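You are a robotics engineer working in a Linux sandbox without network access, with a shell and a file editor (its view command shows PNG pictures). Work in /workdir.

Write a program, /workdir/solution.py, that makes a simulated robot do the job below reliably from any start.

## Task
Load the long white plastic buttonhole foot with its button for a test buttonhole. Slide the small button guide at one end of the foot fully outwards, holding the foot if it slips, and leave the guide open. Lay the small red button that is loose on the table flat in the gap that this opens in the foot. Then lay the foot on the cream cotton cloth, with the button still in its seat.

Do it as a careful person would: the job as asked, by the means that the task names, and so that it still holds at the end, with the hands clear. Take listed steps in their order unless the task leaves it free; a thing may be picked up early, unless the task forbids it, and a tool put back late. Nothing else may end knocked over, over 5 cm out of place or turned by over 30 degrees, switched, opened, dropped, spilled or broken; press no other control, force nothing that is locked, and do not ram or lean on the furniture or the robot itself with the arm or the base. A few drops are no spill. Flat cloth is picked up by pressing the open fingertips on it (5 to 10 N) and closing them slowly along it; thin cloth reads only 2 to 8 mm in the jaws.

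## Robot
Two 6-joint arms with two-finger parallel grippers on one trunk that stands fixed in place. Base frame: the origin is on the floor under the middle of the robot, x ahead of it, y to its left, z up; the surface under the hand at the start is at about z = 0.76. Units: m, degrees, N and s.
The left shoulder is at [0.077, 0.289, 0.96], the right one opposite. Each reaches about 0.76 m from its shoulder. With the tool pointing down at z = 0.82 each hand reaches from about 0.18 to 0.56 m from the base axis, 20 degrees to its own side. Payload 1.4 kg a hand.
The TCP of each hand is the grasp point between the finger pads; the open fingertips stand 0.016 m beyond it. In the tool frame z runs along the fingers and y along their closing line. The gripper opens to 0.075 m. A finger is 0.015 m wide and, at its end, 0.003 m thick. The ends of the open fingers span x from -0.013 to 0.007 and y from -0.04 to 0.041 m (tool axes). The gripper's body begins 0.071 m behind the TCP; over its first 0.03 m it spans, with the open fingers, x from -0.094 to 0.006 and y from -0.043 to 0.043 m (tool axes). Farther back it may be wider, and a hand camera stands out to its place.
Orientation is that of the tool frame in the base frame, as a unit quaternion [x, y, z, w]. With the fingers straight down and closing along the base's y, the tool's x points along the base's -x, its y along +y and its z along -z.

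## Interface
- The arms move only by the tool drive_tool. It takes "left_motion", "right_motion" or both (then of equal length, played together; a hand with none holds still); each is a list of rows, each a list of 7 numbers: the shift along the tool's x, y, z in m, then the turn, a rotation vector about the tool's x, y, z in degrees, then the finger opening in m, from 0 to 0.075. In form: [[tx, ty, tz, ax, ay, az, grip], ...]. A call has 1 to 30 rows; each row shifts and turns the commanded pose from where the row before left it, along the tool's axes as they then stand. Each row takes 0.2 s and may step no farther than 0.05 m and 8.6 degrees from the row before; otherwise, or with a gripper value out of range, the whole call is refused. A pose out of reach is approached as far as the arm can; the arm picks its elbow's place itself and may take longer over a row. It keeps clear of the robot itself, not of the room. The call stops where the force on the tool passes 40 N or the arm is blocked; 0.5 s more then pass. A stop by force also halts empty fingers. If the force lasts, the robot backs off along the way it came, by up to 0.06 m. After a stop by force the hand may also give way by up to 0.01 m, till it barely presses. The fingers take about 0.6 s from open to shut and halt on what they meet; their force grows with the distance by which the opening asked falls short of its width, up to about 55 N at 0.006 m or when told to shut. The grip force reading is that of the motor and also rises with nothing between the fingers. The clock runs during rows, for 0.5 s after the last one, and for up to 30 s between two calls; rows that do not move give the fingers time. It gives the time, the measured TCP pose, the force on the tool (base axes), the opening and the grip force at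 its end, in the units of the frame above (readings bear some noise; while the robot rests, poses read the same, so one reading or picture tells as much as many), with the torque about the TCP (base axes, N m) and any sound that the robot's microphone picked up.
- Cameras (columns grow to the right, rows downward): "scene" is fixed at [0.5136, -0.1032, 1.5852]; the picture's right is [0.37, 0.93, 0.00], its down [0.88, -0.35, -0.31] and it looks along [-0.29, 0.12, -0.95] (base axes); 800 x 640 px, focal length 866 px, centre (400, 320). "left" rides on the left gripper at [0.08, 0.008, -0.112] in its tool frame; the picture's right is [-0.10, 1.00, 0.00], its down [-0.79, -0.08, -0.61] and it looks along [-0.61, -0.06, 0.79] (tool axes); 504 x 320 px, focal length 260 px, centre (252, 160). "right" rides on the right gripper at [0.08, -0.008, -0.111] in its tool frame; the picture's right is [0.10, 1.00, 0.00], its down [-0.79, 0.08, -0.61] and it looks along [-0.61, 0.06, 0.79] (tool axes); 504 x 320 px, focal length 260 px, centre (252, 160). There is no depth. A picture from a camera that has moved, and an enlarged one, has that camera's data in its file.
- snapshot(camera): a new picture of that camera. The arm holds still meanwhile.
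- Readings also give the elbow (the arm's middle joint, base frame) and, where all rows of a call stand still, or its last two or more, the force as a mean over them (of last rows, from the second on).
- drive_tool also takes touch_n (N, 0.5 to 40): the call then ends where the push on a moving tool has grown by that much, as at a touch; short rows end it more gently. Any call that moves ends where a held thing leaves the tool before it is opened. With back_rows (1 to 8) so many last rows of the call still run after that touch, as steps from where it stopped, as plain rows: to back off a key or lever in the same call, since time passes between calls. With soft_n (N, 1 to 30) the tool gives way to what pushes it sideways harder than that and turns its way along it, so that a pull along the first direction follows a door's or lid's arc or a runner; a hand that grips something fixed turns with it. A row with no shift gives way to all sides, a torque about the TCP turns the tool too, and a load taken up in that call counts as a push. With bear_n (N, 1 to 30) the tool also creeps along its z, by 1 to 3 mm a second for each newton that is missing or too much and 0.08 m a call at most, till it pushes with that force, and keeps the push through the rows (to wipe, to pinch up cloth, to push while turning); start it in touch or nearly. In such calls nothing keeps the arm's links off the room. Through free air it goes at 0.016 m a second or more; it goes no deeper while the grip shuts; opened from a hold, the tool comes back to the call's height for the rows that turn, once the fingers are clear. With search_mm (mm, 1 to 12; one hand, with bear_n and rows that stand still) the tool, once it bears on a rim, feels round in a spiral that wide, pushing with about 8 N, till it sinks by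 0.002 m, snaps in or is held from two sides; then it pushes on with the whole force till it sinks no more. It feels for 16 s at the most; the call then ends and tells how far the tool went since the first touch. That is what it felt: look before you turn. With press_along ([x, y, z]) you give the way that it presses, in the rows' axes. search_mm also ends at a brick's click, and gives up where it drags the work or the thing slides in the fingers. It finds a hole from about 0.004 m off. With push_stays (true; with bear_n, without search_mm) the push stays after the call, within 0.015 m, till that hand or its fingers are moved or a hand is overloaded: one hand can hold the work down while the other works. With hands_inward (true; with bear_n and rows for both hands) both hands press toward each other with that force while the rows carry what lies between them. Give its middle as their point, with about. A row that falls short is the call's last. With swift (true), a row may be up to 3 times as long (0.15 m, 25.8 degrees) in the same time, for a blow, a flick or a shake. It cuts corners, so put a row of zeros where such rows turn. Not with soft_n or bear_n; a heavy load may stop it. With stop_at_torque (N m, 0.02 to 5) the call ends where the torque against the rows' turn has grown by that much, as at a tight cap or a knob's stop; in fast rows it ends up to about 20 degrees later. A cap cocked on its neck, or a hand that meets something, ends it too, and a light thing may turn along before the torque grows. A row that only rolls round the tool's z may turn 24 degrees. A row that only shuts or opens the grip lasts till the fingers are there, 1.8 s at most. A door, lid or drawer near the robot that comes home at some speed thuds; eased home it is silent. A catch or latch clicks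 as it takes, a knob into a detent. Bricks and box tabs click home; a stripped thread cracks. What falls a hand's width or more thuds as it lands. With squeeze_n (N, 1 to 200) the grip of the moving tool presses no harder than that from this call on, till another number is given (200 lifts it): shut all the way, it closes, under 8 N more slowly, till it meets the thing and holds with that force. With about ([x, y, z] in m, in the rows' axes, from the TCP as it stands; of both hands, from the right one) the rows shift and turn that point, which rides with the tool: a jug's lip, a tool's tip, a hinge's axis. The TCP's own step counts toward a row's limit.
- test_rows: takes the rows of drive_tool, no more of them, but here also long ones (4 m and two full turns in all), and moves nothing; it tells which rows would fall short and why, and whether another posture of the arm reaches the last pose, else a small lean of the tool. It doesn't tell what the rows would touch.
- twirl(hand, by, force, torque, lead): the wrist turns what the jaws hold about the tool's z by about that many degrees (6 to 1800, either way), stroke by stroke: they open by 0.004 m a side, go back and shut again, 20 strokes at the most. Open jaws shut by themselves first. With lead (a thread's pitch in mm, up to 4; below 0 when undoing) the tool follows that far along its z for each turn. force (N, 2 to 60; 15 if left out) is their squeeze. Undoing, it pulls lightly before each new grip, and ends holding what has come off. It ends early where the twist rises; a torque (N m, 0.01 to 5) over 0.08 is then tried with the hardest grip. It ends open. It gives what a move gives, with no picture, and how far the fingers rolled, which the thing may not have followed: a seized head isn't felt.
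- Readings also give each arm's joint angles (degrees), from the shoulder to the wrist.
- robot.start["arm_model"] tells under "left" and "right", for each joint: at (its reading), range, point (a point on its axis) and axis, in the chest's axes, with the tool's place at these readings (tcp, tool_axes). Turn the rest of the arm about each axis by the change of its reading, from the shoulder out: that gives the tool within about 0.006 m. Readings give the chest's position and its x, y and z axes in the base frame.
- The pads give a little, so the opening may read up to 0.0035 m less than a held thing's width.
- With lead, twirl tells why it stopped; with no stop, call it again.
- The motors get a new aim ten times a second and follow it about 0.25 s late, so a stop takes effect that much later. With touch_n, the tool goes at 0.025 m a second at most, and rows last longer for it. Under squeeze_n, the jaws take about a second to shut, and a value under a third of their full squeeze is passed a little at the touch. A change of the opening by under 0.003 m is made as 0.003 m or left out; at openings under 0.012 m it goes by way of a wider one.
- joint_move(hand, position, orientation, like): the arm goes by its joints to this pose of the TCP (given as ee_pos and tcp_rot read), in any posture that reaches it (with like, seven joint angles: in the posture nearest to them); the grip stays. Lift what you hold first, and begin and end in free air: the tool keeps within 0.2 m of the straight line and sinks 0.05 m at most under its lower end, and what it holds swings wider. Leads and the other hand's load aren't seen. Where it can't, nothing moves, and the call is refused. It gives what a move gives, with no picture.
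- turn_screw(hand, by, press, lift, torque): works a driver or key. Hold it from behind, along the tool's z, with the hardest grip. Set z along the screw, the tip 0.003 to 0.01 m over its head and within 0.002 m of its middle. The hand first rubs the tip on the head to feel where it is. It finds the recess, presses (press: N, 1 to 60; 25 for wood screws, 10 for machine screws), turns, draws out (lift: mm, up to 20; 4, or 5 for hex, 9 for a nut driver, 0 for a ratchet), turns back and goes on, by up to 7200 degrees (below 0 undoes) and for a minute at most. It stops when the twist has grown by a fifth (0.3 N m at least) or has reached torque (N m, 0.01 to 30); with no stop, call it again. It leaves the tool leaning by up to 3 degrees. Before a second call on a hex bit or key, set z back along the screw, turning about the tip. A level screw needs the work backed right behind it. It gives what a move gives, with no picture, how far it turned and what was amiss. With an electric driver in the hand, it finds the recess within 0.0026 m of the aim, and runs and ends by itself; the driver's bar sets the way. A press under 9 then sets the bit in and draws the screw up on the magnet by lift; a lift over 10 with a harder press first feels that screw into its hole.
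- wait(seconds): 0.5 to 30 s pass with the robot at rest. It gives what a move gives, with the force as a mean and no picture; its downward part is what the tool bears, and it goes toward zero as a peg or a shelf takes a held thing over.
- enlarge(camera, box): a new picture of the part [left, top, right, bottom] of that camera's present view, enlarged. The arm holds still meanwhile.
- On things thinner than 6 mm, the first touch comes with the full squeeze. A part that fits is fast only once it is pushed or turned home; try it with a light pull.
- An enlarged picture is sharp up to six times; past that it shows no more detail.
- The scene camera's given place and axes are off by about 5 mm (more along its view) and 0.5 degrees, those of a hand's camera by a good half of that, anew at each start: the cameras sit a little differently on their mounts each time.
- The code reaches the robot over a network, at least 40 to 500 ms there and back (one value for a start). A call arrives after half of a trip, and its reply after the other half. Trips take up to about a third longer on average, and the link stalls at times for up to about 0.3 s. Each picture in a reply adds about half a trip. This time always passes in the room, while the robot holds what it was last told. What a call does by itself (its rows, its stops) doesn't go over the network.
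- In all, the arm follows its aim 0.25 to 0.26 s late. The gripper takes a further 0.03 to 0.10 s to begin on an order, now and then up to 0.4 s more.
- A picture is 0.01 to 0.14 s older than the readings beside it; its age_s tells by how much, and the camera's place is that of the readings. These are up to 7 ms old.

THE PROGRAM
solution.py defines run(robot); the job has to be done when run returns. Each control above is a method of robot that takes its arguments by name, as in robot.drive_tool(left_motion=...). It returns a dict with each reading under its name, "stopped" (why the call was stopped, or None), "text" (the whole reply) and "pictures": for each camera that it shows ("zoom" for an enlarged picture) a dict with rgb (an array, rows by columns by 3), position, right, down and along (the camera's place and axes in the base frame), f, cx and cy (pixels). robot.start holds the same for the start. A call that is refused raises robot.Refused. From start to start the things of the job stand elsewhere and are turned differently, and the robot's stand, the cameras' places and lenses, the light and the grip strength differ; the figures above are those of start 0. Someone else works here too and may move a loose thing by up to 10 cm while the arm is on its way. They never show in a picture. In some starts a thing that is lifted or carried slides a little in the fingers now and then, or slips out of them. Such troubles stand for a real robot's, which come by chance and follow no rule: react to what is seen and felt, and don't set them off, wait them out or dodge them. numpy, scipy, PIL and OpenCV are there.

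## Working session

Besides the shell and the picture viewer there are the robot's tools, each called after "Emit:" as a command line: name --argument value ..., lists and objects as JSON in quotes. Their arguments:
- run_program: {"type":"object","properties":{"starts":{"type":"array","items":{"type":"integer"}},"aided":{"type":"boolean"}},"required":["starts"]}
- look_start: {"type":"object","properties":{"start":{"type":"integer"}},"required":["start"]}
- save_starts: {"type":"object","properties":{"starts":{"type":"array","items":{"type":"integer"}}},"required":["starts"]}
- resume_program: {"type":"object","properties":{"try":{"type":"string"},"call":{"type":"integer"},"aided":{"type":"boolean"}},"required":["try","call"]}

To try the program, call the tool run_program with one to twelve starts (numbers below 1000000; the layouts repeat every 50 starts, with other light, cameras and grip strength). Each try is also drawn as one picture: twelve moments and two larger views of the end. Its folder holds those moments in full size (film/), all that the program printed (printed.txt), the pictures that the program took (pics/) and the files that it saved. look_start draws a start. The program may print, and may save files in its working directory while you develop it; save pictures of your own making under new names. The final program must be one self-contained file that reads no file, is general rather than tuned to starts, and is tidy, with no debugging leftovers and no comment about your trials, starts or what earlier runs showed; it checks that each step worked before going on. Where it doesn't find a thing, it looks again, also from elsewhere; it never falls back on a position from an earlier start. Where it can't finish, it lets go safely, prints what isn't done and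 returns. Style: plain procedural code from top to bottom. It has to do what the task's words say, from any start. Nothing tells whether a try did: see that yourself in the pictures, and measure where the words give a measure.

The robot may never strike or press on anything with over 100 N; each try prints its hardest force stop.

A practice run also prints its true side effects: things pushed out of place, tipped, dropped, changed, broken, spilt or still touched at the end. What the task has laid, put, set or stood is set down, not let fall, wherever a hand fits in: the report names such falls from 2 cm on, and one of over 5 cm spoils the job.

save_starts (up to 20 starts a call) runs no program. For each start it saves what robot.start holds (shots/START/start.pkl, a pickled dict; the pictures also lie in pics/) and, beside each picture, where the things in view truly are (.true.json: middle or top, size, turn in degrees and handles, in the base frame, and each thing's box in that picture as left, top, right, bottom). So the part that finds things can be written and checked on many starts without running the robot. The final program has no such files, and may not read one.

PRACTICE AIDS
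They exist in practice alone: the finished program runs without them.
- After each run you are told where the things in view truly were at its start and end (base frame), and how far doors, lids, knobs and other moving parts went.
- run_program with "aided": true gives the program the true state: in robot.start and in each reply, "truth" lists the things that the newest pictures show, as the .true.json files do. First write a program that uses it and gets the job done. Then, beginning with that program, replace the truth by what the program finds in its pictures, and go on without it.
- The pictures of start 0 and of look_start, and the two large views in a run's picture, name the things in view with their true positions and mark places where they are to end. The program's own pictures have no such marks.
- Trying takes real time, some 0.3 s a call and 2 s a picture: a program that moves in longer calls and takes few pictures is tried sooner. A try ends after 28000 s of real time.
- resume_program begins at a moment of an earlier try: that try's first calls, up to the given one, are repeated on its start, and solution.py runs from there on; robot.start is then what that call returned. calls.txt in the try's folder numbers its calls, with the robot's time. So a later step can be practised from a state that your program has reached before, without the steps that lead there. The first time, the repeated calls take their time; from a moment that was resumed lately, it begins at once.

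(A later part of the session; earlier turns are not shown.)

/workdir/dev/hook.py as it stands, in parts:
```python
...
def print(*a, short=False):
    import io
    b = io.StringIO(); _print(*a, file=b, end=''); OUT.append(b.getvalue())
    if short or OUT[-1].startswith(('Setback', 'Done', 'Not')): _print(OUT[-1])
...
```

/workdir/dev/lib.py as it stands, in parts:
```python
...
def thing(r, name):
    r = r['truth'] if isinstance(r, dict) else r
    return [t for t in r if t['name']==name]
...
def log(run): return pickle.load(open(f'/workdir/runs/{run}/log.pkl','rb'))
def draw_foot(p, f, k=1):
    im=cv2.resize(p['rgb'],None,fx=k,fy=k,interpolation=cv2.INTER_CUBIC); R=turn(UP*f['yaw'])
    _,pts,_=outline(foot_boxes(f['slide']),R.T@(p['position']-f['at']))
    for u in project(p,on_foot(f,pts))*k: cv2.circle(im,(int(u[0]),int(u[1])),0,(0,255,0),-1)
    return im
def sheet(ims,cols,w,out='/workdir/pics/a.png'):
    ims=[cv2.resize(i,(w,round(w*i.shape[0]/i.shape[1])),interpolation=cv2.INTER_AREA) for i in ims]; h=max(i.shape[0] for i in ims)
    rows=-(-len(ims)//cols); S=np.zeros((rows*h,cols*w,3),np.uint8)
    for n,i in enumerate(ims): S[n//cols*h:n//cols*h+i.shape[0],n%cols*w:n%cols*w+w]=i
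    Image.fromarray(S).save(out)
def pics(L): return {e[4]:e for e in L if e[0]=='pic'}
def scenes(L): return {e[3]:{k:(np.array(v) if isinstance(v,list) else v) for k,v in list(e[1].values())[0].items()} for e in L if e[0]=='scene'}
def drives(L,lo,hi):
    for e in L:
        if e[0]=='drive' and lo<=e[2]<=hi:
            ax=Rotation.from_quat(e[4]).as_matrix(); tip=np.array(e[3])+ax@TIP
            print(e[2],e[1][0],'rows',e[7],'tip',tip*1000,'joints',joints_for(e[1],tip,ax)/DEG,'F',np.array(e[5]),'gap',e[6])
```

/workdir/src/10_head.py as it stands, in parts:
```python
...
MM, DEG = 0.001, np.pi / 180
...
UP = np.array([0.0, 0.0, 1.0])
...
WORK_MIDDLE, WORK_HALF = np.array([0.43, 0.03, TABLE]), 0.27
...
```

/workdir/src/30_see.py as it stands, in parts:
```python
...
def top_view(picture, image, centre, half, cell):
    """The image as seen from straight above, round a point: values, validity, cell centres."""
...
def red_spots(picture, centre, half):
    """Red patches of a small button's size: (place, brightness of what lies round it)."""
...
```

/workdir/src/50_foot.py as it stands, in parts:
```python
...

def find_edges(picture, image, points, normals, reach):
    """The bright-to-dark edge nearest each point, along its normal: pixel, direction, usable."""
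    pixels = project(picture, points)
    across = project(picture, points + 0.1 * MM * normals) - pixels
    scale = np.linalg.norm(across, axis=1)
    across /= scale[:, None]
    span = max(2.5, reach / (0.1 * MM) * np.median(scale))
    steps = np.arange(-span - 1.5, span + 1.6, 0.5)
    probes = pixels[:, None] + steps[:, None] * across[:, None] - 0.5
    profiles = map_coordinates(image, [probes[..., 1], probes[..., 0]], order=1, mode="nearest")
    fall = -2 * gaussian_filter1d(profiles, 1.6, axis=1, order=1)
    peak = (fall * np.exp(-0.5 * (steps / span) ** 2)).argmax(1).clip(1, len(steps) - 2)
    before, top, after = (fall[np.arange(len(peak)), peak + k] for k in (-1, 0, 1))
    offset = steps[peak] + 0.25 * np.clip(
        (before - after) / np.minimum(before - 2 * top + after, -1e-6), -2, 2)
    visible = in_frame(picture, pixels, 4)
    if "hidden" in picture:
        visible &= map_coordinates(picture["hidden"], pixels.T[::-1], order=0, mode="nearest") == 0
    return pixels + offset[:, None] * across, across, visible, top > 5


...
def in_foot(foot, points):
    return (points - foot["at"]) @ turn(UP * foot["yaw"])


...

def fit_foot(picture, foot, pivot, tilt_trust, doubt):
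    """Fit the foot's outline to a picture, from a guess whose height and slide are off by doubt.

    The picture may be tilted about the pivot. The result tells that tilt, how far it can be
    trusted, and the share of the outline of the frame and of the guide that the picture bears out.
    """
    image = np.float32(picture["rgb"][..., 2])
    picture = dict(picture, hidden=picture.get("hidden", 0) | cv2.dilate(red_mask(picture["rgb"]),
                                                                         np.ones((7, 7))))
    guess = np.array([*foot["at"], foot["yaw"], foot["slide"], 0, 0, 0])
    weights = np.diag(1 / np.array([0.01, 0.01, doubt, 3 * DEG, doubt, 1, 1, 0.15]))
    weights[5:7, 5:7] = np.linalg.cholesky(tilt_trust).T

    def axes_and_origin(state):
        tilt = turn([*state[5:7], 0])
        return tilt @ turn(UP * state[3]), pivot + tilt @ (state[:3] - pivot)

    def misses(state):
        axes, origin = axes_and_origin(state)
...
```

View /workdir/pics/a.png

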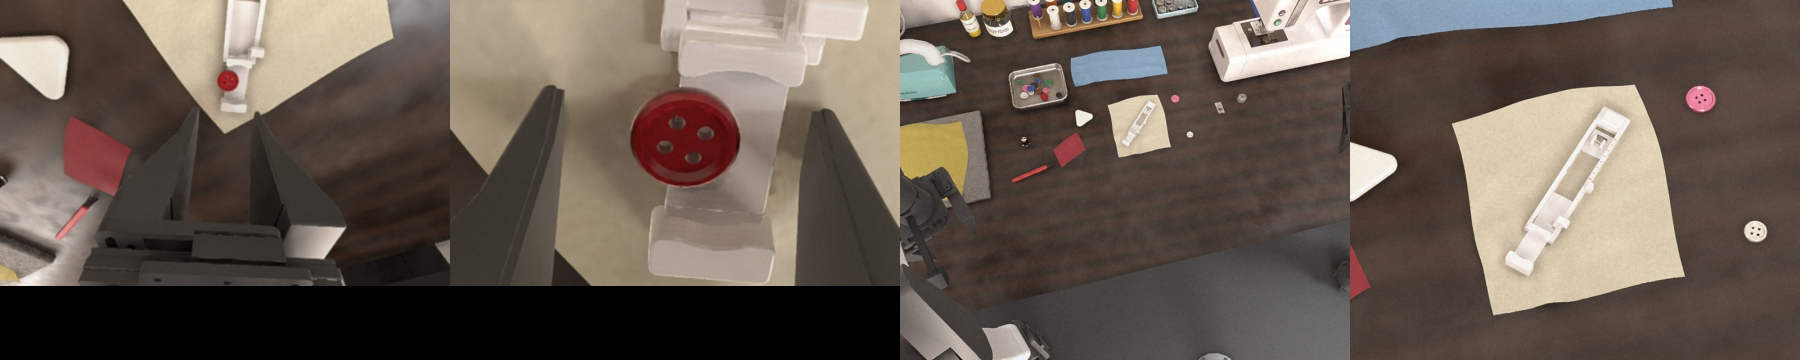

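```bash
cd /workdir; python - <<'E'
s=open('src/50_foot.py').read()
s=s.replace('''    peak = (fall * np.exp(-0.5 * (steps / span) ** 2)).argmax(1).clip(1, len(steps) - 2)
''','''    darkness = (gaussian_filter1d(profiles, 1.6, axis=1).clip(0) + 20) ** -POW
    is_peak = (fall >= np.roll(fall, 1, 1)) & (fall >= np.roll(fall, -1, 1))
    peak = (is_peak * fall * darkness * np.exp(-0.5 * (steps / span) ** 2)).argmax(1).clip(1, len(steps) - 2)
''')
s=s.replace("def find_edges(","POW = 2\n\n\ndef find_edges(")
s=s.replace("def fit_foot(picture, foot, pivot, tilt_trust, doubt):","def fit_foot(picture, image, foot, pivot, tilt_trust, doubts):")
s=s.replace('''    image = np.float32(picture["rgb"][..., 2])
''','')
s=s.replace("[0.01, 0.01, doubt, 3 * DEG, doubt, 1, 1, 0.15]","[0.01, 0.01, doubts[0], 3 * DEG, doubts[1], 1, 1, 0.15]")
open('src/50_foot.py','w').write(s)
E
cat > dev/t.py <<'E'
exec(open('dev/lib.py').read())
import os
for r in sys.argv[1:]:
    L=log(r); res={}
    for i,e in enumerate(L):
        if e[0]=='pic': P=e
        if e[0]=='foot' and P[3]:
            f=e[1]; g=thing(P[3],'button guide plate')
            if not g: continue
            tf=thing(P[3],'white buttonhole foot'); 
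            if not tf or tf[0]['centre'][0]>0.445: continue
            f=dict(f,slide=g[0]['now']-0.012)
            for POW in (0,1,2,3):
                s=f
                for _ in range(2):
                    s=fit_foot(P[2],np.float32(P[2]['rgb'][...,2]),s,P[1]['tip'],np.eye(2)/(0.5*DEG)**2,(2*MM,0.1*MM))
                    if s is None: break
                if s: res.setdefault(POW,[]).append((s['frame_share'],s['guide_share'],in_foot(s,P[1]['tip'])[2]*1000))
    for k,v in res.items():
        v=np.array(v); print(r,k,len(v),'frame mean %.2f min %.2f guide mean %.2f min %.2f'%(v[:,0].mean(),v[:,0].min(),v[:,1].mean(),v[:,1].min()),'low z',v[v[:,2]<9,2].round(1))
E
(python dev/t.py 015_start4 013_start0 > /tmp/a.txt & python dev/t.py 015_start18 013_start7 013_start13 > /tmp/b.txt; wait); cat /tmp/a.txt /tmp/b.txt
```

```text
015_start4 0 37 frame mean 0.84 min 0.51 guide mean 0.88 min 0.60 low z [ 2.2  7.9  8.1  8.6  6.8  2.2  7.3  2.3  8.9  7.6  1.9  2.1  1.6 -0.4]
015_start4 1 37 frame mean 0.95 min 0.75 guide mean 0.90 min 0.81 low z [ 1.8  7.7  7.8  8.3  6.5  1.9  7.1  2.1  8.4  7.1  1.7  2.   1.6 -0.4]
015_start4 2 37 frame mean 0.96 min 0.75 guide mean 0.90 min 0.81 low z [ 1.8  7.7  7.8  8.3  6.5  1.9  7.1  2.1  8.4  7.1  1.7  2.   1.6 -0.5]
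015_start4 3 37 frame mean 0.96 min 0.74 guide mean 0.90 min 0.81 low z [ 1.8  7.7  7.8  8.3  6.5  1.9  7.1  2.1  8.4  7.1  1.7  2.   1.6 -0.4]
013_start0 0 25 frame mean 0.88 min 0.66 guide mean 0.89 min 0.68 low z [5.2 3.4 3.6 5.8]
013_start0 1 25 frame mean 0.88 min 0.67 guide mean 0.90 min 0.67 low z [5.2 3.4 3.6 5.8]
013_start0 2 25 frame mean 0.88 min 0.68 guide mean 0.90 min 0.67 low z [5.2 3.4 3.6 5.8]
013_start0 3 25 frame mean 0.88 min 0.68 guide mean 0.90 min 0.67 low z [5.2 3.4 3.6 5.8]
015_start18 0 16 frame mean 0.95 min 0.79 guide mean 0.92 min 0.59 low z [ 2.6  2.1 -0.8]
015_start18 1 16 frame mean 0.95 min 0.78 guide mean 0.92 min 0.59 low z [ 2.6  2.1 -0.8]
015_start18 2 16 frame mean 0.95 min 0.78 guide mean 0.91 min 0.59 low z [ 2.6  2.1 -0.8]
015_start18 3 16 frame mean 0.95 min 0.78 guide mean 0.91 min 0.59 low z [ 2.6  2.1 -0.8]
013_start7 0 19 frame mean 0.95 min 0.90 guide mean 0.96 min 0.78 low z [4.6]
013_start7 1 19 frame mean 0.96 min 0.90 guide mean 0.96 min 0.78 low z [4.6]
013_start7 2 19 frame mean 0.96 min 0.89 guide mean 0.96 min 0.78 low z [4.5]
013_start7 3 19 frame mean 0.96 min 0.89 guide mean 0.95 min 0.78 low z [4.5]
013_start13 0 19 frame mean 0.99 min 0.97 guide mean 0.98 min 0.93 low z [4.5]
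013_start13 1 19 frame mean 0.99 min 0.97 guide mean 0.98 min 0.93 low z [4.5]
013_start13 2 19 frame mean 0.99 min 0.97 guide mean 0.97 min 0.93 low z [4.5]
013_start13 3 19 frame mean 0.99 min 0.97 guide mean 0.97 min 0.93 low z [4.5]
```

```bash
cd /workdir; cat > dev/t.py <<'E'
exec(open('dev/lib.py').read())
L=log('015_start4'); ims=[]
for i,e in enumerate(L):
    if e[0]=='pic': P=e
    if e[0]=='foot' and P[4] in (28,31,70,73,78,81,91,94,104,107):
        s=dict(e[1],slide=0)
        for _ in range(2): s=fit_foot(P[2],np.float32(P[2]['rgb'][...,2]),s,P[1]['tip'],np.eye(2)/(0.5*DEG)**2,(2*MM,0.1*MM))
        print(P[4],in_foot(s,P[1]['tip'])*1000,s['frame_share'],s['guide_share'])
        if P[4] in (31,73,81,107): ims.append(draw_foot(P[2],s,5)[380:900,900:1600])
sheet(ims,4,420)
drives(L,26,32)
E
python dev/t.py
```

```text
28 [59.02 -5.6   9.63] 0.9867172675521821 0.868421052631579
31 [59.45 -5.24  1.82] 0.9923224568138196 0.855072463768116
70 [58.39 -5.55  6.48] 0.9980879541108987 0.9054054054054054
73 [58.01 -6.16  1.94] 0.9942307692307693 0.8732394366197183
78 [56.61 -5.03  7.05] 0.9884836852207294 0.9634146341463414
81 [56.05 -6.05  1.94] 0.9903288201160542 0.8048780487804879
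91 [57.34 -5.34  6.96] 0.980806142034549 0.9135802469135802
94 [56.6  -6.5   1.74] 0.9787644787644788 0.8271604938271605
104 [58.79 -0.36 12.77] 0.9694656488549618 0.8428571428571429
107 [59.27 -1.65  1.86] 0.9865384615384616 0.8656716417910447
26 l rows 2 tip [352.77  46.57 772.31] joints [-36.37  41.14  93.51  43.15  -0.76 -39.59] F [ 0.   0.9 -2.1] gap 0.0
27 l rows 2 tip [354.3   45.24 772.02] joints [-36.48  41.16  93.49  42.73  -0.56 -39.7 ] F [ 3.5 -1.2 -1.2] gap 0.0
29 l rows 5 tip [352.56  45.   763.72] joints [-36.58  41.92  94.34  41.13  -0.72 -39.7 ] F [-1.2  2.1  3.4] gap 0.0
30 l rows 4 tip [352.36  44.9  764.02] joints [-36.61  41.87  94.36  41.17  -0.72 -39.72] F [ 4.3 -1.4  4. ] gap 0.0
32 l rows 3 tip [349.67  46.73 772.91] joints [-36.61  40.98  93.7   43.54  -0.79 -39.6 ] F [ 1.2  0.4 -2.5] gap 0.0
```

View /workdir/pics/a.png

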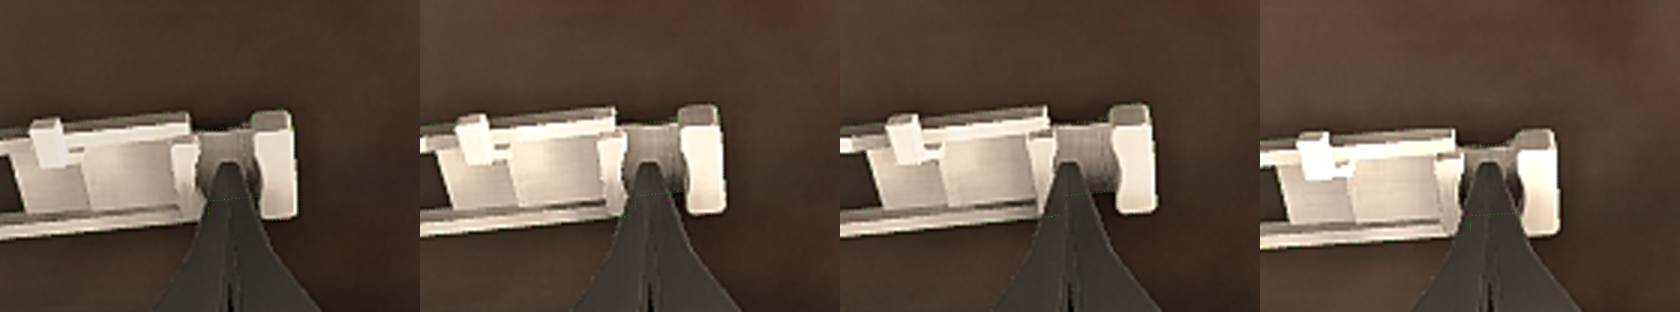

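```bash
cd /workdir; cat > dev/t.py <<'E'
exec(open('dev/lib.py').read())
A=log('015_start18'); B=log('015_start4')
sa,sb,pa,pb=scenes(A),scenes(B),pics(A),pics(B)
def F(p):
    rgb=cv2.GaussianBlur(np.float32(p['rgb']),(0,0),0.7); r,g,b=np.moveaxis(rgb+1,-1,0)
    cream=(g>90)&(b>0.65*g)&(b<1.03*g)&(r<1.25*g)&(r>0.85*g)
    rho=np.percentile((b/g)[cream],35); print(rho)
    return cv2.cvtColor(np.uint8(np.clip((b-rho*g)*4+40,0,255)),cv2.COLOR_GRAY2RGB)
sheet([F(sa[118]),F(sb[192]),F(sb[191]),F(pa[114][2]),F(pb[188][2]),F(pa[156][2])],3,560)
E
python dev/t.py
```

```text
0.86813325
0.84780663
0.88855374
0.85958564
0.7939141
0.9338636
```

View /workdir/pics/a.png

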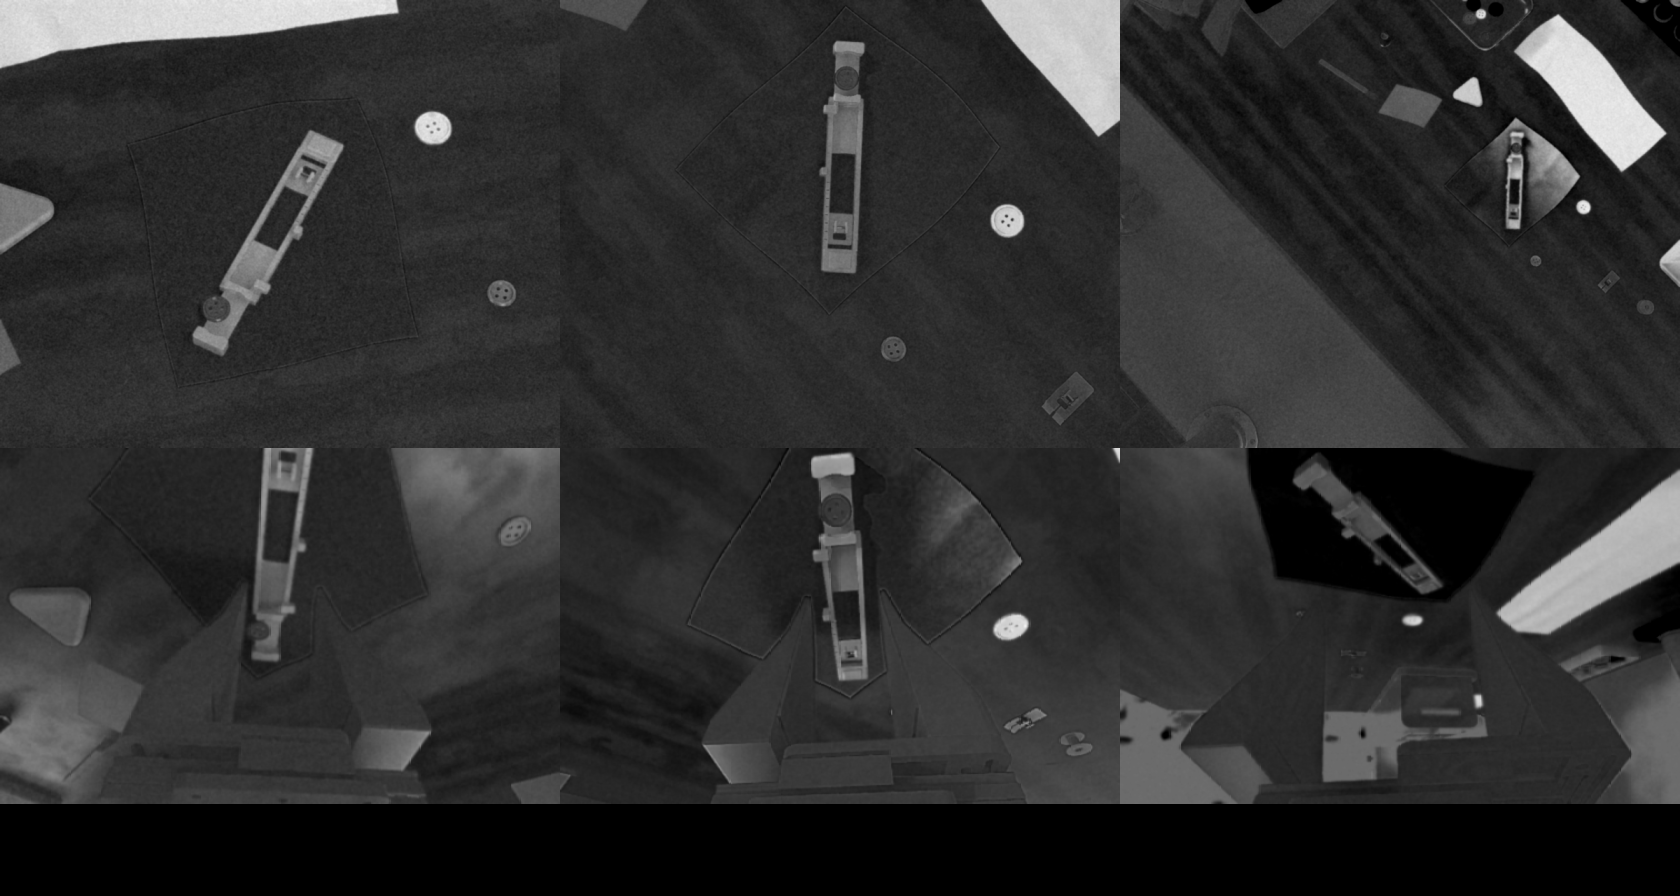

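```bash
cd /workdir; cat > dev/t.py <<'E'
exec(open('dev/lib.py').read())
P=[]
for s in range(40):
    st=pickle.load(open(f'shots/{s}/start.pkl','rb')); p=st['pictures']['scene']
    P.append((s,{k:(np.array(v) if isinstance(v,list) else v) for k,v in p.items()},json.load(open(f'shots/{s}/pics/000_scene.true.json'))['things']))
for r in ('015_start18','015_start4'):
    for e in log(r):
        if e[0]=='scene' and 'scene' in e[1]: P.append((r,{k:(np.array(v) if isinstance(v,list) else v) for k,v in e[1]['scene'].items()},e[2]))
rows={}
for s,p,tr in P:
    view,valid,grid=top_view(p,p['rgb'],WORK_MIDDLE,WORK_HALF+0.05,2*MM)
    tab=np.median(view[valid],0)
    for place,sur in red_spots(p,WORK_MIDDLE,WORK_HALF):
        bs=[t for t in tr if 'button' in t['name'] and 'centre' in t and 'size' in t and 'foot' not in t['name']]
        b=min(bs,key=lambda t:np.linalg.norm((t['centre']-place)[:2]),default=None)
        kind='other' if b is None or np.linalg.norm((b['centre']-place)[:2])>0.022 else ('dish' if b['centre'][2]>0.763 and b['centre'][1]>0.1 else b['name'])
        d=np.linalg.norm(grid-place,axis=-1); ring=valid&(d>0.011)&(d<0.035)
        v,_,g=top_view(p,p['rgb'],place+2*MM*UP,0.006,0.7*MM); c=np.median(v.reshape(-1,3),0)
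        rows.setdefault(kind,[]).append(((view[ring,1]>tab[1]+25).mean(),(np.abs(view[ring]-tab).max(1)>25).mean(),c[1]/c[0],c[2]/c[0],*place[:2]))
for k,v in rows.items():
    v=np.array(v); print(k,len(v)); print(np.percentile(v,[0,5,25,50,75,95,100],axis=0).T)
E
python dev/t.py
```

```text
small button 52
[[ 0.    0.    0.    0.    0.04  0.98  0.98]
 [ 0.    0.    0.    0.01  0.1   0.98  0.98]
 [ 0.27  0.28  0.33  0.35  0.37  0.39  0.52]
 [ 0.24  0.26  0.3   0.33  0.35  0.38  0.5 ]
 [ 0.28  0.3   0.36  0.39  0.42  0.51  0.51]
 [-0.01  0.02  0.04  0.07  0.1   0.17  0.2 ]]
other 35
[[ 0.    0.01  0.05  0.65  0.79  0.8   0.83]
 [ 0.01  0.02  0.07  0.87  0.9   0.97  0.97]
 [ 0.44  0.48  0.54  0.55  0.56  0.57  0.57]
 [ 0.42  0.5   0.66  0.68  0.68  0.73  0.76]
 [ 0.4   0.44  0.56  0.66  0.67  0.68  0.68]
 [-0.12 -0.12  0.04  0.2   0.25  0.29  0.3 ]]
large button 7
[[ 0.04  0.04  0.04  0.05  0.06  0.14  0.17]
 [ 0.04  0.04  0.05  0.06  0.07  0.15  0.18]
 [ 0.53  0.53  0.54  0.54  0.56  0.57  0.58]
 [ 0.63  0.63  0.64  0.65  0.65  0.66  0.67]
 [ 0.51  0.51  0.54  0.56  0.61  0.62  0.62]
 [-0.17 -0.17 -0.16 -0.16 -0.08 -0.06 -0.06]]
dish 3
[[0.39 0.4  0.45 0.51 0.51 0.51 0.51]
 [0.56 0.57 0.61 0.66 0.68 0.7  0.71]
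 [0.52 0.53 0.53 0.54 0.57 0.59 0.59]
 [0.54 0.55 0.59 0.64 0.65 0.65 0.65]
 [0.66 0.66 0.67 0.67 0.68 0.69 0.69]
 [0.2  0.2  0.22 0.24 0.25 0.25 0.25]]
```

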